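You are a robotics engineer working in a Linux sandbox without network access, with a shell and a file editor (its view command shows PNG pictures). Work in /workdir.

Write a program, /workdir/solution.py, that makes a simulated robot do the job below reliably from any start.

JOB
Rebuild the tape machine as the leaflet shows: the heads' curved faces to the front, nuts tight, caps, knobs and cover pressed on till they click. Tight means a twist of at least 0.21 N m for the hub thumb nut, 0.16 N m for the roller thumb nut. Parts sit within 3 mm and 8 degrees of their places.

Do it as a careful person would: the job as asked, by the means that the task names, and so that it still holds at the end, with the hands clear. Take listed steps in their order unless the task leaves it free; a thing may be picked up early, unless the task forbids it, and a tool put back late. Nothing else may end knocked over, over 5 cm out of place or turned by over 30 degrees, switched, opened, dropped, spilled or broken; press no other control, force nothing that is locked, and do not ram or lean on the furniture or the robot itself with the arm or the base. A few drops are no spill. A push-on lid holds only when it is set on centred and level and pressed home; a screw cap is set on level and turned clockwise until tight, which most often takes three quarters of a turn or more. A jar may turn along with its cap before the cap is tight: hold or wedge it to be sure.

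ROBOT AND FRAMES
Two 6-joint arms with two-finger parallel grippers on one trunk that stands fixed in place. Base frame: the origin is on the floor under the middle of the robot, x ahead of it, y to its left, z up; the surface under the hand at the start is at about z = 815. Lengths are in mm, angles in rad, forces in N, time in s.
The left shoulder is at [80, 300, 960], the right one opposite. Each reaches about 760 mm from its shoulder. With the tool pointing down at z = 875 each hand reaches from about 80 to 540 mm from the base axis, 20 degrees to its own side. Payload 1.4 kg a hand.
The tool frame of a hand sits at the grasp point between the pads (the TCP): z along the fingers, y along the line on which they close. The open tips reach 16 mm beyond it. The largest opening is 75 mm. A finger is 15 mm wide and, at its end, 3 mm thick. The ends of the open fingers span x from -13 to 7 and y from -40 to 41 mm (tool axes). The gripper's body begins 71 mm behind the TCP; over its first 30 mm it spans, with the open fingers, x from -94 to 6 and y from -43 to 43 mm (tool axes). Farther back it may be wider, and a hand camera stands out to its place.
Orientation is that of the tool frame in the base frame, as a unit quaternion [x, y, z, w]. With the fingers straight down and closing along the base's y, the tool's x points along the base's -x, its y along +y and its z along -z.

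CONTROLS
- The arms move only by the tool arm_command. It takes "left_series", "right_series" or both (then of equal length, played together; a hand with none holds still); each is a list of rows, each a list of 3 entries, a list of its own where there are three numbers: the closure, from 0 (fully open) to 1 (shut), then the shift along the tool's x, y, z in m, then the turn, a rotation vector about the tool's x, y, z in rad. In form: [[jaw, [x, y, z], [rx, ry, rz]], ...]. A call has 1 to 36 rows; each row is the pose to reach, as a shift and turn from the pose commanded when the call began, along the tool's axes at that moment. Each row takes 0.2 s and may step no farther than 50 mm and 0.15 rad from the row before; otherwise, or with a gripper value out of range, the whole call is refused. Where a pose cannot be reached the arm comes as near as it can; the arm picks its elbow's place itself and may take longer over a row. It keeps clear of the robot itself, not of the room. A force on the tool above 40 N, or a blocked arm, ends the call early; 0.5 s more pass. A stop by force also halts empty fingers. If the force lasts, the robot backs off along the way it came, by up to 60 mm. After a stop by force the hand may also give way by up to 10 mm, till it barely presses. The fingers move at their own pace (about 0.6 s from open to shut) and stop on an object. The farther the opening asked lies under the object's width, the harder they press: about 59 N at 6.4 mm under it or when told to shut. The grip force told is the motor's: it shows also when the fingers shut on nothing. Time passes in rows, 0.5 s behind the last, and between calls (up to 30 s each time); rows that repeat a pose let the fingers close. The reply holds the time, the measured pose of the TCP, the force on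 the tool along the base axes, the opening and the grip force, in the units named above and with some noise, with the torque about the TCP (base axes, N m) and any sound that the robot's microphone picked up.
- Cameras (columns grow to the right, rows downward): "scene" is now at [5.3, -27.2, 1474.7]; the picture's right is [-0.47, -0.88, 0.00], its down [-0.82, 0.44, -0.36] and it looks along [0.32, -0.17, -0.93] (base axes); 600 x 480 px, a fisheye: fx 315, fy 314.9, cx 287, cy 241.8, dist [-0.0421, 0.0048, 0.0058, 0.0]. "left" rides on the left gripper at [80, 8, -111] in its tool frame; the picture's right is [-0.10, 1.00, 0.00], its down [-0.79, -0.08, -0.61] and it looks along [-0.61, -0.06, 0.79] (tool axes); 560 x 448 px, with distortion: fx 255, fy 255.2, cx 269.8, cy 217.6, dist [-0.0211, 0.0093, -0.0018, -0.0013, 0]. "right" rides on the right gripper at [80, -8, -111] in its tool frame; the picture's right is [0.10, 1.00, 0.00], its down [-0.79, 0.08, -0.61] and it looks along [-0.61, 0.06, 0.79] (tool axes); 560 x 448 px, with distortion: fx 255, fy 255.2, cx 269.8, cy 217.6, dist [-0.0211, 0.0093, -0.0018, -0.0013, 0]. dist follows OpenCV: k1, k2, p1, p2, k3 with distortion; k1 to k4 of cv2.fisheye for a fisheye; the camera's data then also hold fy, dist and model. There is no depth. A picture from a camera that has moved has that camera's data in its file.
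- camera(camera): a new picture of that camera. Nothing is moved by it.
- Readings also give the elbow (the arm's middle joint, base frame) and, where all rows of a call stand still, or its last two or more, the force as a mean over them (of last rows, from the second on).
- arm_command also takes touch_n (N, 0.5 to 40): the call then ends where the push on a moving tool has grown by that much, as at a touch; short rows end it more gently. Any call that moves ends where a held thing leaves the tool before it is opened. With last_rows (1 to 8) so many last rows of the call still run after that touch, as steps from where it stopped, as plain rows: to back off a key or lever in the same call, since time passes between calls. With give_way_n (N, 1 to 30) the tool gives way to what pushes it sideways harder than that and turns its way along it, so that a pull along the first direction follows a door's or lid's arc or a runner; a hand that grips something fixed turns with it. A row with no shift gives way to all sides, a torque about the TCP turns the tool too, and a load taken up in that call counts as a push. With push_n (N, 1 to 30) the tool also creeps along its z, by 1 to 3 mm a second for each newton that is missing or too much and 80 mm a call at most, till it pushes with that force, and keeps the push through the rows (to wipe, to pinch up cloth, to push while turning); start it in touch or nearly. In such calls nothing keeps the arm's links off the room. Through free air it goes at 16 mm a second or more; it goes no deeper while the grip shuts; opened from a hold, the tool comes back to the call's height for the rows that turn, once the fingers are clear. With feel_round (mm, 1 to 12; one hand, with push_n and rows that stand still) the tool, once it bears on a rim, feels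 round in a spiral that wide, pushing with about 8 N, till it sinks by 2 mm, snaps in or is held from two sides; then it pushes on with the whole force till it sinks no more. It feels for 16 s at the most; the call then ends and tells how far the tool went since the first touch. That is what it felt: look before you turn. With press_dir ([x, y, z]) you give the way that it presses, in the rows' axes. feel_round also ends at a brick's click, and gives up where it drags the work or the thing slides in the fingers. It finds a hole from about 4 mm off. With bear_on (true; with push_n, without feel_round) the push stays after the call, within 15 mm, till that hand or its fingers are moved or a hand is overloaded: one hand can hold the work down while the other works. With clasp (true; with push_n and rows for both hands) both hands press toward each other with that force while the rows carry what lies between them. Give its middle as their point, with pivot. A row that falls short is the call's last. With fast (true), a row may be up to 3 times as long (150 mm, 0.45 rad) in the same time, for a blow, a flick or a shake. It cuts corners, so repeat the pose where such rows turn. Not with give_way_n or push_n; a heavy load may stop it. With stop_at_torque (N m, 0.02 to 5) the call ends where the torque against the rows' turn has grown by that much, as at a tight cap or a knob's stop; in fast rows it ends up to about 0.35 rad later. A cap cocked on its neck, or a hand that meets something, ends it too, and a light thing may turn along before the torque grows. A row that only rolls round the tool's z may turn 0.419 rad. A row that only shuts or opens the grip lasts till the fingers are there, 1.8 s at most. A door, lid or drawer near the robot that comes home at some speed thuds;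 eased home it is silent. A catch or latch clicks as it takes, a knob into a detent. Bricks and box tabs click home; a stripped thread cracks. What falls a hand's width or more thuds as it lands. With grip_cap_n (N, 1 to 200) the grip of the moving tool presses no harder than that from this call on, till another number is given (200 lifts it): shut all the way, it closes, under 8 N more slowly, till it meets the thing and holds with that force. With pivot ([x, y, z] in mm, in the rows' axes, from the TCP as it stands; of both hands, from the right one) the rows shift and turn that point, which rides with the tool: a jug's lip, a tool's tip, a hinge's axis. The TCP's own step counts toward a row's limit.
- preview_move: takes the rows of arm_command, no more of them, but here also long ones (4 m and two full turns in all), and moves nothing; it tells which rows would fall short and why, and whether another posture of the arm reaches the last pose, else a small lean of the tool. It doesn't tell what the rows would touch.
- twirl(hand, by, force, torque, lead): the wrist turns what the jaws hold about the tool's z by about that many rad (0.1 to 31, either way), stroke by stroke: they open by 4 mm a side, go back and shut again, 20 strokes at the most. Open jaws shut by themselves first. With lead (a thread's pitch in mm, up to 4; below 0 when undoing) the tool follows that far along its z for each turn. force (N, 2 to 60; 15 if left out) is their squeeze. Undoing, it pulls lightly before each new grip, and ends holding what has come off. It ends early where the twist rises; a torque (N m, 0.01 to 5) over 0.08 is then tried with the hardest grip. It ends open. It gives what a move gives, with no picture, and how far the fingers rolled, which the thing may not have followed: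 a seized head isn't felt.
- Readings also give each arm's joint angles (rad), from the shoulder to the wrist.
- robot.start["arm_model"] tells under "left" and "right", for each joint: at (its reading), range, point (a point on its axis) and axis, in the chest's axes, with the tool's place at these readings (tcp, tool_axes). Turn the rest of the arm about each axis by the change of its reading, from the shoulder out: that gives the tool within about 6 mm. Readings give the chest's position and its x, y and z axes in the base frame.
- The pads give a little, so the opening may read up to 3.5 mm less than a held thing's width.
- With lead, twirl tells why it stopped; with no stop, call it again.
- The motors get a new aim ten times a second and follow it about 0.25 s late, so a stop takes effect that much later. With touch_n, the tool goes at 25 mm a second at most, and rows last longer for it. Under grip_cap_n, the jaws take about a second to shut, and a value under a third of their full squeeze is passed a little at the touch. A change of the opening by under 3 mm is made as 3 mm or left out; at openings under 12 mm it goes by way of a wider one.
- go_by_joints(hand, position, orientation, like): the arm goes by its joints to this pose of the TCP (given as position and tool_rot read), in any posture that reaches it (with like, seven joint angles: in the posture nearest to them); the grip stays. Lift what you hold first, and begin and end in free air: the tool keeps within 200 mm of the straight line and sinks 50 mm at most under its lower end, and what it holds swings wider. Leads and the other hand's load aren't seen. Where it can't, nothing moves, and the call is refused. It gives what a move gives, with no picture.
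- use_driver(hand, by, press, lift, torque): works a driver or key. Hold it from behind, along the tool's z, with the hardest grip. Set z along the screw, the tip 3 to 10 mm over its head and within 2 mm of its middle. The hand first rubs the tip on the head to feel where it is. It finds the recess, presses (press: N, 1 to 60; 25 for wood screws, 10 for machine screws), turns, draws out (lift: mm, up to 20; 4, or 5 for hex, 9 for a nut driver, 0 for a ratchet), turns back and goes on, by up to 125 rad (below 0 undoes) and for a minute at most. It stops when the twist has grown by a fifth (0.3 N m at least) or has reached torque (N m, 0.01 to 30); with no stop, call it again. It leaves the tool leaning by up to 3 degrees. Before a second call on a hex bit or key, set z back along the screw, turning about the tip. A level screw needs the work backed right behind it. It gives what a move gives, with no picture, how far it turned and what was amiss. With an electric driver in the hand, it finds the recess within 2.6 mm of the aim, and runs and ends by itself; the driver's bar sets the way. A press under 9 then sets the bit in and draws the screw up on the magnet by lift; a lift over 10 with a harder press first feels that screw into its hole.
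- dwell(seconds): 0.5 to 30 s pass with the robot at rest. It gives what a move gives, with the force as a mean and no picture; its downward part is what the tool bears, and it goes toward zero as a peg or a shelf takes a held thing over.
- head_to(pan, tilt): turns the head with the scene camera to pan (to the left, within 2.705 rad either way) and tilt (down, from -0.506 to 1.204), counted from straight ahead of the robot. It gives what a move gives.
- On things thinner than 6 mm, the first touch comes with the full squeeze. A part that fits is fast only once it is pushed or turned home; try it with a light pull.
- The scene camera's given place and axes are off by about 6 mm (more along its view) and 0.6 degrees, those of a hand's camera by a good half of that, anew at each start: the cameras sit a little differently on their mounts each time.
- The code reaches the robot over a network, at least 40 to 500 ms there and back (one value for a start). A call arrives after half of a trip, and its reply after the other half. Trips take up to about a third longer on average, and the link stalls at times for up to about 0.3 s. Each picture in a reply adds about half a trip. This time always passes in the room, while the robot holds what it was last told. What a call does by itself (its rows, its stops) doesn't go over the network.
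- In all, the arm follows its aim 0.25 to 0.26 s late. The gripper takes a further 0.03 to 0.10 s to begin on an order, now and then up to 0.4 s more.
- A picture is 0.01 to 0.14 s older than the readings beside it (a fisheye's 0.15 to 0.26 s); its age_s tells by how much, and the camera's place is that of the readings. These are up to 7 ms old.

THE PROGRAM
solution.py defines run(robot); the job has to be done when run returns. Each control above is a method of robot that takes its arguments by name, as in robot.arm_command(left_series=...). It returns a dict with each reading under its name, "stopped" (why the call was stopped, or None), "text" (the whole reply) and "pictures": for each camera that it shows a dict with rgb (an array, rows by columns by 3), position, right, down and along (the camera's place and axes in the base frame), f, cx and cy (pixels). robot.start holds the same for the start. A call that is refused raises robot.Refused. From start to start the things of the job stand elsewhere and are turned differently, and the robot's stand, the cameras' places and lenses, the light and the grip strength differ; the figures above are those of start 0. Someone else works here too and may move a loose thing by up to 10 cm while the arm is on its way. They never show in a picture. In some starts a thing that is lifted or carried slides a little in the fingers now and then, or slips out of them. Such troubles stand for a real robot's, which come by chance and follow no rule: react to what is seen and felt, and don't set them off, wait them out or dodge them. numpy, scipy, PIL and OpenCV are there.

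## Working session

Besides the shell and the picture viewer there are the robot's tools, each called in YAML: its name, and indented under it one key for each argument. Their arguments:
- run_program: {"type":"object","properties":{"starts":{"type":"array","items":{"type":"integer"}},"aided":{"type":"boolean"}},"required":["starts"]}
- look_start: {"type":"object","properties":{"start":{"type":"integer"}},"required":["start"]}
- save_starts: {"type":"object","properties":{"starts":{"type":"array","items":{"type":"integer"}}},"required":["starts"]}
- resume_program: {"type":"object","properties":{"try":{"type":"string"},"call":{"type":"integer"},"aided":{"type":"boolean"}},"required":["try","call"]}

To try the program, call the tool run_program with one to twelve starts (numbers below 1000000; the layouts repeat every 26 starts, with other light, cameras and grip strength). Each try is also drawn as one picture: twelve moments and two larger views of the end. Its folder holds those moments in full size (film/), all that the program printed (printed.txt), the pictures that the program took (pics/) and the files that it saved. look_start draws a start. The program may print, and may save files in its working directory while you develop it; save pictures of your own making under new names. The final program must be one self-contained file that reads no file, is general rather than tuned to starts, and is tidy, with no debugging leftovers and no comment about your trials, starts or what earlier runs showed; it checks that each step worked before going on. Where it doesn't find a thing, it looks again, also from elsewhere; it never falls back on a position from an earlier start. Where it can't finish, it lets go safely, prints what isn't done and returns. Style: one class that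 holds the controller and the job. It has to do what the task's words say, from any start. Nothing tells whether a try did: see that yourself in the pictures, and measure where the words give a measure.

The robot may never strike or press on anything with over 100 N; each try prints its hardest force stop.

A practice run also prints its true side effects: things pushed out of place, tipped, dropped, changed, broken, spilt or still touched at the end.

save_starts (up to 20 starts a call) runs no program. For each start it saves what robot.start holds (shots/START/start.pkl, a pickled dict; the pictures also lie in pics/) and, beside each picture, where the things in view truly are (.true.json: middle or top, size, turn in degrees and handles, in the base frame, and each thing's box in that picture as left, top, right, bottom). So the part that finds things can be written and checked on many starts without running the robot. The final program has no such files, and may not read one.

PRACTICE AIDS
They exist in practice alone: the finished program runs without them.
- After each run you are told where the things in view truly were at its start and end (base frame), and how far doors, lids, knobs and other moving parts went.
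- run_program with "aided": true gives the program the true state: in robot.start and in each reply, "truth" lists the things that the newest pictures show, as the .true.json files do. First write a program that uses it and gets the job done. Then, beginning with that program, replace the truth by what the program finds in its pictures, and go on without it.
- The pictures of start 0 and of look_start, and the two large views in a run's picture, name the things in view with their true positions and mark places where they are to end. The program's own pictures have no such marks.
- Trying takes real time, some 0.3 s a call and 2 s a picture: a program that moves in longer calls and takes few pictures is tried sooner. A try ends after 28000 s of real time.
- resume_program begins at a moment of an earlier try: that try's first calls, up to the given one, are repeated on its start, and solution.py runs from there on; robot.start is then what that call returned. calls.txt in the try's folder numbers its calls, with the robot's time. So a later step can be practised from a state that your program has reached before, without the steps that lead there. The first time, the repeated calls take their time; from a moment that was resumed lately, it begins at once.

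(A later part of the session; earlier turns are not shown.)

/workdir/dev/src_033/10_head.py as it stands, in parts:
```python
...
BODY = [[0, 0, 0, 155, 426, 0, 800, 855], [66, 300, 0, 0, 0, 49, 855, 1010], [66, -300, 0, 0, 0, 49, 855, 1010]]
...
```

run_program:
  starts: [2,28,54,80,106,132]
  aided: true

```text
start 2: the program ran to its end; ended at 876 s after 223 calls; force stops 0; side effects: none; picture: runs/033_start2/film.png
truly, at the start (base frame, mm): reel table middle [512.0, -80.0, 747.0], turned 25.0 degrees; hub adaptor middle [409.0, 302.0, 753.0], turned 154.0 degrees; guide roller middle [184.0, 133.0, 750.0], turned 154.0 degrees; reel table middle [513.0, -222.0, 747.0], turned 64.0 degrees; hub adaptor middle [439.0, -400.0, 753.0], turned 98.0 degrees; guide roller middle [520.0, -556.0, 750.0], turned 4.0 degrees; erase head middle [206.0, 190.0, 751.0], turned -122.0 degrees; record head middle [261.0, 203.0, 751.0], turned -64.0 degrees; playback head middle [294.0, 93.0, 751.0], turned -122.0 degrees; capstan sleeve middle [169.0, 14.0, 752.0], turned -9.0 degrees; hub thumb nut middle [415.0, 149.0, 748.0], turned -79.0 degrees; roller cap middle [281.0, 298.0, 747.0], turned -102.0 degrees; level knob middle [193.0, 236.0, 750.0], turned 103.0 degrees; hub thumb nut middle [296.0, -446.0, 748.0], turned -86.0 degrees; roller cap middle [381.0, -536.0, 747.0], turned -86.0 degrees; level knob middle [375.0, -396.0, 750.0], turned -98.0 degrees
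truly, at the end (base frame, mm): reel table middle [512.0, -80.0, 747.0], turned 25.0 degrees; hub adaptor middle [409.0, 302.0, 753.0], turned 154.0 degrees; guide roller middle [303.0, 253.0, 750.0], turned 125.0 degrees; reel table middle [513.0, -222.0, 747.0], turned 64.0 degrees; hub adaptor middle [439.0, -400.0, 753.0], turned 98.0 degrees; guide roller middle [520.0, -556.0, 750.0], turned 4.0 degrees; erase head middle [206.0, 190.0, 751.0], turned -122.0 degrees; record head middle [261.0, 203.0, 751.0], turned -64.0 degrees; playback head middle [294.0, 93.0, 751.0], turned -122.0 degrees; capstan sleeve middle [168.0, 109.0, 752.0], turned -23.0 degrees; pinch roller middle [273.0, -637.0, 750.0], turned -13.0 degrees; hub thumb nut middle [415.0, 149.0, 748.0], turned -79.0 degrees; roller cap middle [281.0, 298.0, 747.0], turned -102.0 degrees; level knob middle [193.0, 236.0, 750.0], turned 103.0 degrees; hub thumb nut middle [296.0, -446.0, 748.0], turned -86.0 degrees; roller cap middle [381.0, -536.0, 747.0], turned -86.0 degrees
[]

start 28: the program ran to its end; ended at 183 s after 46 calls; force stops 0; side effects: none; picture: runs/033_start28/film.png
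truly, at the start (base frame, mm): reel table middle [512.0, -80.0, 747.0], turned 25.0 degrees; hub adaptor middle [409.0, 302.0, 753.0], turned 154.0 degrees; guide roller middle [184.0, 133.0, 750.0], turned 154.0 degrees; reel table middle [513.0, -222.0, 747.0], turned 64.0 degrees; hub adaptor middle [439.0, -400.0, 753.0], turned 98.0 degrees; guide roller middle [520.0, -556.0, 750.0], turned 4.0 degrees; erase head middle [206.0, 190.0, 751.0], turned -122.0 degrees; record head middle [261.0, 203.0, 751.0], turned -64.0 degrees; playback head middle [294.0, 93.0, 751.0], turned -122.0 degrees; capstan sleeve middle [169.0, 14.0, 752.0], turned -9.0 degrees; pinch roller middle [273.0, -637.0, 750.0], turned -13.0 degrees; hub thumb nut middle [415.0, 149.0, 748.0], turned -79.0 degrees; roller cap middle [281.0, 298.0, 747.0], turned -102.0 degrees; level knob middle [193.0, 236.0, 750.0], turned 103.0 degrees; hub thumb nut middle [296.0, -446.0, 748.0], turned -86.0 degrees; roller cap middle [381.0, -536.0, 747.0], turned -86.0 degrees
truly, at the end (base frame, mm): reel table middle [512.0, -80.0, 747.0], turned 25.0 degrees; hub adaptor middle [409.0, 302.0, 753.0], turned 154.0 degrees; guide roller middle [304.0, 250.0, 750.0], turned 138.0 degrees; reel table middle [513.0, -222.0, 747.0], turned 64.0 degrees; hub adaptor middle [439.0, -400.0, 753.0], turned 98.0 degrees; guide roller middle [520.0, -556.0, 750.0], turned 4.0 degrees; erase head middle [206.0, 190.0, 751.0], turned -122.0 degrees; record head middle [261.0, 203.0, 751.0], turned -64.0 degrees; playback head middle [294.0, 93.0, 751.0], turned -122.0 degrees; pinch roller middle [273.0, -637.0, 750.0], turned -13.0 degrees; hub thumb nut middle [415.0, 149.0, 748.0], turned -79.0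 degrees; roller cap middle [281.0, 298.0, 747.0], turned -102.0 degrees; level knob middle [193.0, 236.0, 750.0], turned 103.0 degrees; hub thumb nut middle [296.0, -446.0, 748.0], turned -86.0 degrees; roller cap middle [381.0, -536.0, 747.0], turned -86.0 degrees; level knob middle [375.0, -396.0, 750.0], turned -98.0 degrees
[('capstan sleeve', [-162.0, 152.0]), ('capstan sleeve', [-157.0, 138.0])]

start 54: the program ran to its end; ended at 1101 s after 303 calls; force stops 0; side effects: tm cover is still touched; picture: runs/033_start54/film.png
truly, at the start (base frame, mm): reel table middle [512.0, -80.0, 747.0], turned 25.0 degrees; hub adaptor middle [409.0, 302.0, 753.0], turned 154.0 degrees; guide roller middle [184.0, 133.0, 750.0], turned 154.0 degrees; reel table middle [513.0, -222.0, 747.0], turned 64.0 degrees; hub adaptor middle [439.0, -400.0, 753.0], turned 98.0 degrees; guide roller middle [520.0, -556.0, 750.0], turned 4.0 degrees; erase head middle [206.0, 190.0, 751.0], turned -122.0 degrees; record head middle [261.0, 203.0, 751.0], turned -64.0 degrees; playback head middle [294.0, 93.0, 751.0], turned -122.0 degrees; capstan sleeve middle [169.0, 14.0, 752.0], turned -9.0 degrees; hub thumb nut middle [415.0, 149.0, 748.0], turned -79.0 degrees; roller cap middle [281.0, 298.0, 747.0], turned -102.0 degrees; level knob middle [193.0, 236.0, 750.0], turned 103.0 degrees; hub thumb nut middle [296.0, -446.0, 748.0], turned -86.0 degrees; roller cap middle [381.0, -536.0, 747.0], turned -86.0 degrees; level knob middle [375.0, -396.0, 750.0], turned -98.0 degrees
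truly, at the end (base frame, mm): reel table middle [512.0, -80.0, 747.0], turned 25.0 degrees; hub adaptor middle [409.0, 302.0, 753.0], turned 154.0 degrees; guide roller middle [306.0, 252.0, 750.0], turned 140.0 degrees; reel table middle [513.0, -222.0, 747.0], turned 64.0 degrees; guide roller middle [520.0, -556.0, 750.0], turned 4.0 degrees; erase head middle [400.0, 212.0, 751.0], turned -134.0 degrees; record head middle [233.0, 271.0, 751.0], turned -66.0 degrees; playback head middle [294.0, 93.0, 751.0], turned -122.0 degrees; pinch roller middle [273.0, -637.0, 750.0], turned -13.0 degrees; hub thumb nut middle [415.0, 149.0, 748.0], turned -79.0 degrees; roller cap middle [281.0, 298.0, 747.0], turned -102.0 degrees; level knob middle [193.0, 236.0, 750.0], turned 103.0 degrees; roller cap middle [381.0, -536.0, 747.0], turned -86.0 degrees; head cover middle [418.0, 24.0, 869.0], turned -70.0 degrees; leaflet middle [689.0, -7.0, 873.0], turned -94.0 degrees

start 80: the program ran to its end; ended at 644 s after 170 calls; force stops 0; side effects: none; picture: runs/033_start80/film.png
truly, at the start (base frame, mm): reel table middle [512.0, -80.0, 747.0], turned 25.0 degrees; hub adaptor middle [409.0, 302.0, 753.0], turned 154.0 degrees; guide roller middle [184.0, 133.0, 750.0], turned 154.0 degrees; reel table middle [513.0, -222.0, 747.0], turned 64.0 degrees; hub adaptor middle [439.0, -400.0, 753.0], turned 98.0 degrees; guide roller middle [520.0, -556.0, 750.0], turned 4.0 degrees; erase head middle [206.0, 190.0, 751.0], turned -122.0 degrees; record head middle [261.0, 203.0, 751.0], turned -64.0 degrees; playback head middle [294.0, 93.0, 751.0], turned -122.0 degrees; capstan sleeve middle [169.0, 14.0, 752.0], turned -9.0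 degrees; pinch roller middle [273.0, -637.0, 750.0], turned -13.0 degrees; hub thumb nut middle [415.0, 149.0, 748.0], turned -79.0 degrees; roller cap middle [281.0, 298.0, 747.0], turned -102.0 degrees; level knob middle [193.0, 236.0, 750.0], turned 103.0 degrees; hub thumb nut middle [296.0, -446.0, 748.0], turned -86.0 degrees; roller cap middle [381.0, -536.0, 747.0], turned -86.0 degrees
truly, at the end (base frame, mm): reel table middle [512.0, -80.0, 747.0], turned 25.0 degrees; hub adaptor middle [409.0, 302.0, 753.0], turned 154.0 degrees; guide roller middle [306.0, 253.0, 750.0], turned 125.0 degrees; reel table middle [513.0, -222.0, 747.0], turned 64.0 degrees; hub adaptor middle [439.0, -400.0, 753.0], turned 98.0 degrees; guide roller middle [520.0, -556.0, 750.0], turned 4.0 degrees; erase head middle [206.0, 190.0, 751.0], turned -122.0 degrees; record head middle [261.0, 203.0, 751.0], turned -64.0 degrees; playback head middle [294.0, 93.0, 751.0], turned -122.0 degrees; capstan sleeve middle [168.0, 150.0, 752.0], turned -23.0 degrees; pinch roller middle [273.0, -637.0, 750.0], turned -13.0 degrees; hub thumb nut middle [415.0, 149.0, 748.0], turned -79.0 degrees; roller cap middle [281.0, 298.0, 747.0], turned -102.0 degrees; level knob middle [193.0, 236.0, 750.0], turned 103.0 degrees; hub thumb nut middle [296.0, -446.0, 748.0], turned -86.0 degrees; roller cap middle [381.0, -536.0, 747.0], turned -86.0 degrees
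[]

start 106: the program ran to its end; ended at 815 s after 249 calls; force stops 0; side effects: none; picture: runs/033_start106/film.png
truly, at the start (base frame, mm): reel table middle [512.0, -80.0, 747.0], turned 25.0 degrees; hub adaptor middle [409.0, 302.0, 753.0], turned 154.0 degrees; guide roller middle [184.0, 133.0, 750.0], turned 154.0 degrees; reel table middle [513.0, -222.0, 747.0], turned 64.0 degrees; hub adaptor middle [439.0, -400.0, 753.0], turned 98.0 degrees; guide roller middle [520.0, -556.0, 750.0], turned 4.0 degrees; erase head middle [206.0, 190.0, 751.0], turned -122.0 degrees; record head middle [261.0, 203.0, 751.0], turned -64.0 degrees; playback head middle [294.0, 93.0, 751.0], turned -122.0 degrees; capstan sleeve middle [169.0, 14.0, 752.0], turned -9.0 degrees; pinch roller middle [273.0, -637.0, 750.0], turned -13.0 degrees; hub thumb nut middle [415.0, 149.0, 748.0], turned -79.0 degrees; roller cap middle [281.0, 298.0, 747.0], turned -102.0 degrees; level knob middle [193.0, 236.0, 750.0], turned 103.0 degrees; hub thumb nut middle [296.0, -446.0, 748.0], turned -86.0 degrees; roller cap middle [381.0, -536.0, 747.0], turned -86.0 degrees
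truly, at the end (base frame, mm): reel table middle [512.0, -80.0, 747.0], turned 25.0 degrees; hub adaptor middle [409.0, 302.0, 753.0], turned 154.0 degrees; guide roller middle [189.0, 162.0, 750.0], turned 135.0 degrees; reel table middle [513.0, -222.0, 747.0], turned 64.0 degrees; hub adaptor middle [439.0, -400.0, 753.0], turned 98.0 degrees; guide roller middle [520.0, -556.0, 750.0], turned 4.0 degrees; erase head middle [206.0, 190.0, 751.0], turned -122.0 degrees; record head middle [261.0, 203.0, 751.0], turned -64.0 degrees; playback head middle [294.0, 93.0, 751.0], turned -122.0 degrees; pinch roller middle [273.0, -637.0, 750.0], turned -13.0 degrees; hub thumb nut middle [415.0, 149.0, 748.0], turned -79.0 degrees; roller cap middle [281.0, 298.0, 747.0], turned -102.0 degrees; level knob middle [193.0, 236.0, 750.0], turned 103.0 degrees; hub thumb nut middle [296.0, -446.0, 748.0], turned -86.0 degrees; roller cap middle [381.0, -536.0, 747.0], turned -86.0 degrees; level knob middle [375.0, -396.0, 750.0], turned -98.0 degrees
[('guide roller', [-135.0, 291.0])]

start 132: the program ran to its end; ended at 1108 s after 323 calls; force stops 0; side effects: none; picture: runs/033_start132/film.png
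truly, at the start (base frame, mm): reel table middle [512.0, -80.0, 747.0], turned 25.0 degrees; hub adaptor middle [409.0, 302.0, 753.0], turned 154.0 degrees; guide roller middle [184.0, 133.0, 750.0], turned 154.0 degrees; reel table middle [513.0, -222.0, 747.0], turned 64.0 degrees; hub adaptor middle [439.0, -400.0, 753.0], turned 98.0 degrees; guide roller middle [520.0, -556.0, 750.0], turned 4.0 degrees; erase head middle [206.0, 190.0, 751.0], turned -122.0 degrees; record head middle [261.0, 203.0, 751.0], turned -64.0 degrees; playback head middle [294.0, 93.0, 751.0], turned -122.0 degrees; capstan sleeve middle [169.0, 14.0, 752.0], turned -9.0 degrees; pinch roller middle [273.0, -637.0, 750.0], turned -13.0 degrees; hub thumb nut middle [415.0, 149.0, 748.0], turned -79.0 degrees; roller cap middle [281.0, 298.0, 747.0], turned -102.0 degrees; level knob middle [193.0, 236.0, 750.0], turned 103.0 degrees; hub thumb nut middle [296.0, -446.0, 748.0], turned -86.0 degrees; roller cap middle [381.0, -536.0, 747.0], turned -86.0 degrees
truly, at the end (base frame, mm): reel table middle [512.0, -80.0, 747.0], turned 25.0 degrees; hub adaptor middle [409.0, 302.0, 753.0], turned 154.0 degrees; guide roller middle [184.0, 133.0, 750.0], turned 154.0 degrees; reel table middle [513.0, -222.0, 747.0], turned 64.0 degrees; hub adaptor middle [439.0, -400.0, 753.0], turned 98.0 degrees; guide roller middle [520.0, -556.0, 750.0], turned 4.0 degrees; erase head middle [206.0, 190.0, 751.0], turned -122.0 degrees; record head middle [261.0, 203.0, 751.0], turned -64.0 degrees; playback head middle [294.0, 93.0, 751.0], turned -122.0 degrees; pinch roller middle [273.0, -637.0, 750.0], turned -13.0 degrees; hub thumb nut middle [415.0, 149.0, 748.0], turned -79.0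 degrees; roller cap middle [281.0, 298.0, 747.0], turned -102.0 degrees; level knob middle [193.0, 236.0, 750.0], turned 103.0 degrees; hub thumb nut middle [296.0, -446.0, 748.0], turned -86.0 degrees; roller cap middle [381.0, -536.0, 747.0], turned -86.0 degrees; level knob middle [375.0, -396.0, 750.0], turned -98.0 degrees
```

```bash
cd /workdir/dev; cat > h.sh <<'EOF'
grep -vE "settle|measure|search|REAL|down|grip |held|touch|swung${3:-}" ../runs/$1/out.txt | sed "s/np.float64//g;s/array//g;s/capstan //;s/: the arm would meet the robot's body;/ BODY/;s/[()]//g;s/  */ /g" | cut -c1-125 | head -${2:-40}
EOF
chmod +x h.sh; ./h.sh 033_start80 45; echo; ./h.sh 033_start132 36
```

```text
READY 71.9 2 guide roller->level knob
== push sleeve 100.5 30 [-156. 142.] 'right', -1.25, False, [0., 1.], 90.0, 12, 1.1, [-0. , 0.12, 0.99]
== rake right 100.5 30 [-144. -356. -75.] 0.38104975019931503
== aside head cover 140.0 34 [-146. -271.] 'right', 9.3, 10.0, [ -60., -380., -75.]
== push sleeve 180.5 44 [-156. 142.] 'right', -1.25, False, [0., 1.], 90.0, 12, 1.2, [-0. , 0.12, 0.99]
== rake right 180.5 44 [ -59. -380. -75.] inf
== aside head cover 180.5 44 [ -59. -380.] 'right', 0.0, 0.5, [ -80., -400., -75.]
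== push sleeve 223.9 54 [-156. 142.] 'right', -1.25, False, [0., 1.], 90.0, 12, 1.2, [-0. , 0.12, 0.99]
== rake right 223.9 54 [ -81. -401. -75.] 0.43028297767330437
== push sleeve 257.2 60 [-156. 142.] 'right', -1.25, False, [0., 1.], 90.0, 18, 1.2, [-0. , 0.12, 0.99]
== push sleeve 285.1 68 [-156. 142.] 'right', -1.25, True, [0., 1.], 90.0, 30, 1.9, [ 0., -0., 1.]
 lowered [-0.65 0.28 -1.18] [-0.5 0.3 1.4]
 pushed 0.0 [ 0.22 0.93 -0.11] [ 0. -0.6 -0.5]
 pushed 31.666666666666668 [-0.94 1.12 1.31] [ 0.3 -2.5 -0.2]
 pushed 63.333333333333336 [1.2 1.71 0.41] [ 0.1 -2.3 -1.1]
 pushed 95.0 [ 0.54 -0.79 -1.29] [-1.2 -2.8 -1.4]
 now True sleeve [-161. 235.] T[ 4. -4. 0.] 0
== push sleeve 345.9 83 [-161. 235.] 'right', -1.26, True, [0., 1.], 45.0, 9, 1.8, [ 0., -0., 1.]
 SHORT row 3 row 3 BODY short by 4.0 mm and 0.0 rad
 lowered [ 2.65 6.14 -63.43] [-1.1 -4.6 36. ]
 now True sleeve [-161. 234.] T[ 4. -4. 0.] 0
== push sleeve 421.7 102 [-161. 234.] None
== aside guide roller 479.5 117 [-142. 262.] 'left', 1.7, 3.6, [-20., 380., -75.]
== push sleeve 509.5 128 [-161. 234.] 'right', -1.25, False, [0., 1.], 45.0, 4, 1.4, [-0., 0., 1.]
== rake right 509.5 128 [ -80. -376. -75.] 1.8463890856065317
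== push sleeve 538.9 136 [-161. 234.] 'right', -1.25, False, [0., 1.], 45.0, 6, 1.4, [-0., 0., 1.]
== push sleeve 567.7 144 [-161. 234.] 'right', -1.25, True, [0., 1.], 45.0, 11, 2.8, [-0., 0., 1.]
 lowered [-0.3 0.06 -1.93] [0.4 3. 0.9]
 pushed 0.0 [0.97 0.73 0.49] [-1.8 -4.5 -0.7]
 pushed 25.0 [-0.6 1.17 1.5 ] [ 0. -2.6 -0.1]
 pushed 50.0 [-1.26 0.68 1.06] [-4.2 -8.7 -0.8]
 now True sleeve [-157. 277.] T[1. 1. 0.] 0
END 643.5 []

READY 70.3 2 guide roller->level knob; MISS head cover[-141 -349]
== push sleeve 147.7 42 [-160. 146.] 'right', -1.25, False, [0., 1.], 90.0, 12, 2.0, [-0., 0., 1.]
== rake right 147.7 42 [-138. -345. -75.] 0.38352786194759014
== push sleeve 170.9 48 [-160. 146.] 'right', -1.25, False, [0., 1.], 90.0, 19, 2.0, [-0., 0., 1.]
== push sleeve 200.7 56 [-160. 146.] 'right', -1.24, True, [0., 1.], 90.0, 27, 2.0, [-0., 0., 1.]
 lowered [ -1.9 -1.87 -18.1 ] [ 3.8 -2.7 22.1]
 now True sleeve [-162. 143.] T[5. 1. 0.] 0
== push sleeve 256.0 69 [-158. 143.] 'right', -1.29, True, [0., 1.], 90.0, 30, 2.4, [0., 0., 1.]
 lowered [-0.26 -0.03 -2. ] [-0.1 1.2 1.4]
 pushed 0.0 [ 0.41 -0.05 0.38] [0.1 0.2 0.5]
 pushed 31.666666666666668 [-0.3 2.6 2.29] [-2.1 -6.1 -0.6]
 pushed 63.333333333333336 [ 0.19 3.59 -0.96] [ 0.7 -0.5 -0.6]
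 pushed 95.0 [ 0.57 30. -0.28] [-0.4 -6.7 1.3]
 now True sleeve [-158. 203.] T[-10. -21. 0.] 0
== push sleeve 325.7 86 [-158. 203.] 'right', -1.32, True, [0., 1.], 30.0, 7, 1.9, [0., 0., 1.]
== push sleeve 354.6 91 [-158. 203.] 'right', -1.35, True, [0., 1.], 30.0, 7, 1.9, [ 0., -0., 1.]
 SHORT row 5 row 5 BODY short by 11.0 mm and 0.0 rad
 lowered [-42.19 -8.95 -29.67] [ 4.5 -4.3 24.2]
 SHORT row 20 row 20: joint 4 at its end 1 is at the shoulder; short by 5.0 mm and 0.0 rad
 now True sleeve [-158. 203.] T[-10. -21. 0.] 0
== push sleeve 411.8 107 [-158. 203.] 'right', -1.25, False, [0., 1.], 30.0, 5, 2.4, [-0., 0., 1.]
 TROUBLE 446.4 the head cover does not sit well in the fingers
== push sleeve 482.5 131 [-158. 203.] 'left', -1.25, False, [0., 1.], 30.0, 3, 1.9, [-0. , -0.12, 0.99]
 examine 132 False head cover [ 0 0 -1] [-154. -424. -75.] 2.1 80 166 
 examine 134 False head cover [0 1 0] [-139. -411. -75.] -2.6 107 166 
== push sleeve 545.4 149 [-158. 203.] 'left', -1.25, False, [0., 1.], 30.0, 3, 1.9, [-0. , -0.12, 0.99]
 TROUBLE 989.6 no head cover was found
TIME UP
```

```bash
cd /workdir/dev; ./h.sh 033_start54 50 '|pushed|== rake' | tail -n +2; echo; ./h.sh 033_start28 8;  echo; ./h.sh 033_start106 32 '|== rake'
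```

```text
== push sleeve 96.5 30 [-156. 142.] 'left', -1.25, False, [0., 1.], 90.0, 13, 1.9, [-0. , -0.12, 0.99]
== aside head cover 96.5 30 [-144. -358.] 'right', 0.0, 3.2, [-40., 280., -75.]
== push sleeve 154.3 41 [-156. 142.] 'left', -1.25, False, [0., 1.], 90.0, 13, 1.9, [-0. , -0.12, 0.99]
== push sleeve 198.4 49 [-156. 142.] 'left', -1.25, False, [0., 1.], 90.0, 21, 1.9, [-0. , -0.12, 0.99]
== push sleeve 224.6 57 [-156. 142.] 'left', -1.25, True, [0., 1.], 90.0, 30, 1.9, [-0. , -0.12, 0.99]
 lowered [ 1.03 0.56 -2.6 ] [1. 1.2 1.7]
 now False sleeve [-156. 232.] T[-1. 1. 0.] 0
 examine 127 True sleeve [-1 0 0] [-151. 238. -75.] 1.8 61 71 T[-6. -5. 0.] 0
 examine 130 False sleeve [0 0 1] [-156. 232. -75.] 0.0 52 67 T[-1. 1. 0.] 0
 examine 132 True sleeve [-1 0 0] [-158. 227. -75.] -0.9 59 80 T[1. 6. 0.] 0
== push sleeve 478.9 133 [-158. 227.] None
== push sleeve 478.9 133 [-158. 227.] None
== aside guide roller 538.9 145 [-141. 260.] 'left', 3.2, 4.9, [-20., 380., -75.]
== push sleeve 565.2 155 [-158. 227.] 'left', -1.25, False, [0., 1.], 15.0, 1, 3.2, [-0. , -0.12, 0.99]
== push sleeve 592.2 161 [-158. 227.] 'left', -1.25, False, [0., 1.], 15.0, 2, 3.2, [-0. , -0.12, 0.99]
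== push sleeve 624.9 169 [-158. 227.] 'left', -1.25, False, [0., 1.], 15.0, 2, 3.2, [-0. , -0.12, 0.99]
== push sleeve 653.7 177 [-158. 227.] 'left', -1.25, True, [0., 1.], 15.0, 2, 3.2, [ 0. , -0.12, 0.99]
 lowered [ 0.32 0.01 -1.45] [ 2.5 -2.6 0.6]
 now True sleeve [-158. 241.] T[ 1. -8. 0.] 0
 examine 186 False sleeve [-1 0 0] [-154. 240. -75.] 2.3 53 73 T[-3. -7. 0.] 0
 examine 188 True sleeve [-1 0 0] [-154. 240. -75.] 2.3 39 62 T[-3. -7. 0.] 0
 examine 190 True sleeve [-1 0 0] [-155. 231. -75.] -1.8 65 81 T[-2. 2. 0.] 0
== push sleeve 710.1 191 [-155. 231.] None
== push sleeve 710.1 191 [-155. 231.] None
== aside erase head 769.8 203 [-118. 316.] 'left', 4.2, 5.9, [ 80., 340., -75.]
== push sleeve 801.1 213 [-155. 231.] None
== aside head cover 801.1 213 [-80. 277.] 'left', 0.2, 0.8, [-40., 300., -75.]
== push sleeve 836.7 223 [-155. 231.] 'left', -1.25, False, [0., 1.], 15.0, 1, 1.5, [-0. , -0.12, 0.99]
== aside head cover 836.7 223 [-40. 301.] 'left', 0.0, 0.6, [-40., 300., -75.]
== push sleeve 866.3 234 [-155. 231.] 'left', -1.25, False, [0., 1.], 15.0, 1, 1.5, [-0. , -0.12, 0.99]
== push sleeve 884.6 240 [-155. 231.] 'left', -1.25, False, [0., 1.], 15.0, 1, 1.5, [-0. , -0.12, 0.99]
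== push sleeve 909.0 248 [-155. 231.] 'left', -1.25, False, [0., 1.], 15.0, 1, 1.5, [-0. , -0.12, 0.99]
== push sleeve 928.5 256 [-155. 231.] 'left', -1.25, True, [0., 1.], 15.0, 2, 1.5, [-0. , -0.12, 0.99]
 lowered [-0.64 1.19 -1.89] [ 0.5 0.5 -0.3]
 now True sleeve [-155. 242.] T[-2. -9. 0.] 0
== push sleeve 967.4 267 [-158. 241.] None
== aside sleeve 1008.7 279 [-155. 242.] None
 TROUBLE 1008.7 no hand can take hold of the sleeve
== push sleeve 1017.7 281 [-158. 241.] 'right', -1.25, False, [0., 1.], 45.0, 3, 1.0, [ 0.11, -0. , 0.99]
== aside head cover 1017.7 281 [-41. 300.] 'right', 0.1, 0.8, [ -80., -400., -75.]
== push sleeve 1057.7 292 [-158. 241.] 'right', -1.25, False, [0., 1.], 45.0, 3, 1.0, [ 0.11, -0. , 0.99]
== push sleeve 1078.5 298 [-158. 241.] 'right', -1.25, False, [0., 1.], 45.0, 5, 1.0, [ 0.11, -0. , 0.99]
TIME UP

READY 62.9 2 guide roller->level knob; MISS roller cap[-43 426]; EXTRA sleeve[-161 152]
== push sleeve 95.9 31 [-157. 138.] None
== push sleeve 95.9 31 [-157. 138.] None
== aside guide roller 95.9 31 [-140. 260.] 'left', 0.4, 2.3, [-20., 380., -75.]
== push sleeve 145.1 41 [-157. 138.] None
== push sleeve 145.1 41 [-157. 138.] None
== push sleeve 145.1 41 [-157. 138.] None
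== push sleeve 145.1 41 [-157. 138.] None

READY 62.9 2 guide roller->level knob; MISS head cover[-141 -349]
== push sleeve 123.9 41 [-156. 141.] 'right', -1.25, False, [0., 1.], 90.0, 14, 2.2, [-0., 0., 1.]
== push sleeve 150.3 47 [-156. 141.] 'right', -1.25, False, [0., 1.], 90.0, 22, 2.2, [-0., 0., 1.]
== push sleeve 177.6 55 [-156. 141.] 'right', -1.25, True, [0., 1.], 90.0, 31, 2.2, [ 0., -0., 1.]
 lowered [-0.16 -1.41 -1.65] [ 0.2 -0.1 0.6]
 pushed 0.0 [-0.39 0.72 0.95] [ 0.6 1.2 -0.1]
 pushed 31.666666666666668 [0.5 1.5 0.34] [-0.2 -3.4 -0.5]
 pushed 63.333333333333336 [ 0.47 1.42 -0.73] [-0.6 -3.2 0.2]
 pushed 95.0 [ 0.45 27.87 0.2 ] [-0.9 -6.7 0. ]
 now True sleeve [-160. 197.] T[ 4. -2. 0.] 0
== push sleeve 234.7 70 [-158. 193.] 'right', -1.28, True, [0., 1.], 45.0, 13, 1.9, [ 0., -0., 1.]
 lowered [-0. -1.87 -2.66] [0.6 2.6 0.4]
 pushed 0.0 [-0.02 0.74 0.41] [ 0.7 -0.3 1. ]
 pushed 25.0 [-0.24 13.99 1.87] [ 0.4 -4.6 -0.4]
 now True sleeve [-159. 199.] T[ 3. -4. 0.] 0
== push sleeve 296.2 85 [-157. 195.] 'right', -1.3, True, [0., 1.], 90.0, 25, 2.1, [0., 0., 1.]
 lowered [-0.53 -0.14 0.32] [-0.3 -0.7 1.4]
 pushed 0.0 [0.12 0.26 2.24] [0.5 2.2 0.7]
 pushed 31.666666666666668 [ 0.46 3.04 -0.91] [-1.7 -3.1 -0.5]
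 pushed 63.333333333333336 [-0.53 -0.04 0.31] [-1.3 -7.3 -0.6]
 pushed 95.0 [-0.34 -1.19 -1.4 ] [-0.6 -2.6 -0.2]
 now True sleeve [-156. 282.] T[0. 2. 0.] 0
== push sleeve 349.3 99 [-146. 287.] None
== push sleeve 349.3 99 [-146. 287.] None
== aside guide roller 412.8 112 [-142. 262.] 'left', 11.4, 13.2, [ 60., 340., -75.]
 TROUBLE 806.9 no sleeve was found
END 814.7 ['guide roller', [-135.0, 291.0]]
```

```bash
cd /workdir/dev; ls; wc -l src/*
```

```text
a.txt
aid.py
aid_old.py
att.pkl
att0.pkl
att1.pkl
b.txt
build.py
c.py
cache
cam.py
det.py
det0.pkl
det1.pkl
det_newa.pkl
det_newb.pkl
det_olda.pkl
det_oldb.pkl
e1.py
e10.py
e11.py
e2.py
e3.py
e4.py
e5.py
e6.py
e7.py
e8.py
e9.py
ec.py
ed.py
f.sh
fake.py
fallen.pkl
fk
g.sh
h.sh
harness.py
kin.py
layouts.pkl
lib.py
m.png
m1.png
mont.py
o.sh
ov.py
p.py
pecks.pkl
show.py
simplan.py
src
src_023
src_024
src_025
src_026
src_027
src_028
src_029
src_029b
src_030
src_031
src_033
src_v1
t1.py
t10.py
t100.py
t101.py
t102.py
t103.py
t11.py
t12.py
t13.py
t14.py
t15.py
t16.py
t17.py
t18.py
t19.py
t2.py
t20.py
t21.py
t22.py
t23.py
t24.py
t25.py
t26.py
t27.py
t28.py
t3.py
t30.py
t31.py
t32.py
t33.py
t34.py
t35.py
t36.py
t37.py
t38.py
t39.py
t4.py
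t40.py
t41.py
t42.py
t43.py
t44.py
t45.py
t46.py
t47.py
t48.py
t49.py
t5.py
t50.py
t51.py
t52.py
t53.py
t54.py
t55.py
t56.py
t57.py
t58.py
t59.py
t6.py
t60.py
t61.py
t62.py
t63.py
t7.py
t70.py
t71.py
t72.py
t73.py
t74.py
t75.py
t76.py
t77.py
t78.py
t79.py
t8.py
t80.py
t81.py
t82.py
t83.py
t84.py
t85.py
t86.py
t87.py
t88.py
t89.py
t9.py
t90.py
t91.py
t92.py
t93.py
t94.py
t95.py
t96.py
t97.py
t98.py
t99.py
tones.pkl
track.py
truth.py
views.py
world.py
   149 src/10_head.py
   158 src/20_geom.py
   171 src/30_cam.py
   302 src/40_models.py
   248 src/45_find.py
   295 src/50_class.py
   215 src/55_see.py
   212 src/60_plan.py
   465 src/70_act.py
   184 src/75_rake.py
   149 src/80_job.py
  2548 total
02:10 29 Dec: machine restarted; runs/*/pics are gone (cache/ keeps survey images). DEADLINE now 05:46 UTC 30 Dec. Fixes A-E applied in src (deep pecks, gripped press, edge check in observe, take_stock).
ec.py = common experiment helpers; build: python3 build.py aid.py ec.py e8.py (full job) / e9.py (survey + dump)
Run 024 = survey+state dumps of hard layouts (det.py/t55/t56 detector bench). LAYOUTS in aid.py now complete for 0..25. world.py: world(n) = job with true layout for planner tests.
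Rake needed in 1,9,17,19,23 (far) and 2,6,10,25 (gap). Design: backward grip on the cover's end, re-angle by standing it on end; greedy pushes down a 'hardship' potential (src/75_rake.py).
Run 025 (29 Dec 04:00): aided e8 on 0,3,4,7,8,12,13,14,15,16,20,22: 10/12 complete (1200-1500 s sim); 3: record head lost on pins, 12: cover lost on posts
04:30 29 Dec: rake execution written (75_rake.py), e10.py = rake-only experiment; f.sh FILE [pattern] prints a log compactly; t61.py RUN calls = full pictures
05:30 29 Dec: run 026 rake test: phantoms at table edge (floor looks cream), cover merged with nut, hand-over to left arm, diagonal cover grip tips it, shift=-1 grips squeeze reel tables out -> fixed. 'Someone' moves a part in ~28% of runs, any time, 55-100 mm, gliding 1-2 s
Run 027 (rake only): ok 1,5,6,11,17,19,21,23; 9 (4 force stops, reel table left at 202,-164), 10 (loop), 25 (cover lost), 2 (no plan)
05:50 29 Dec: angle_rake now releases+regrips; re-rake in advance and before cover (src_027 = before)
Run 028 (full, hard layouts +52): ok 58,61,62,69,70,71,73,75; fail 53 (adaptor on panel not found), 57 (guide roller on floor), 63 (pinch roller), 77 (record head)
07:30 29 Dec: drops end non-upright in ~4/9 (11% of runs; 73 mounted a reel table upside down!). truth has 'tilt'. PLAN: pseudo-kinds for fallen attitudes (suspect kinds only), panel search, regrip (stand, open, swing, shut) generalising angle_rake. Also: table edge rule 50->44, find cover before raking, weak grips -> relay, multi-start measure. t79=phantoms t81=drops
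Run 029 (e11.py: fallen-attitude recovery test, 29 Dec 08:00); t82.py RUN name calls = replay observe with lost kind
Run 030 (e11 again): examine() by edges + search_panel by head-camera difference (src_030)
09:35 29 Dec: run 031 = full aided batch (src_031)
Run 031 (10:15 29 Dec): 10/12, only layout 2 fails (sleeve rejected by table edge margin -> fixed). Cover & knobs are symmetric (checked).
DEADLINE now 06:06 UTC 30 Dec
```

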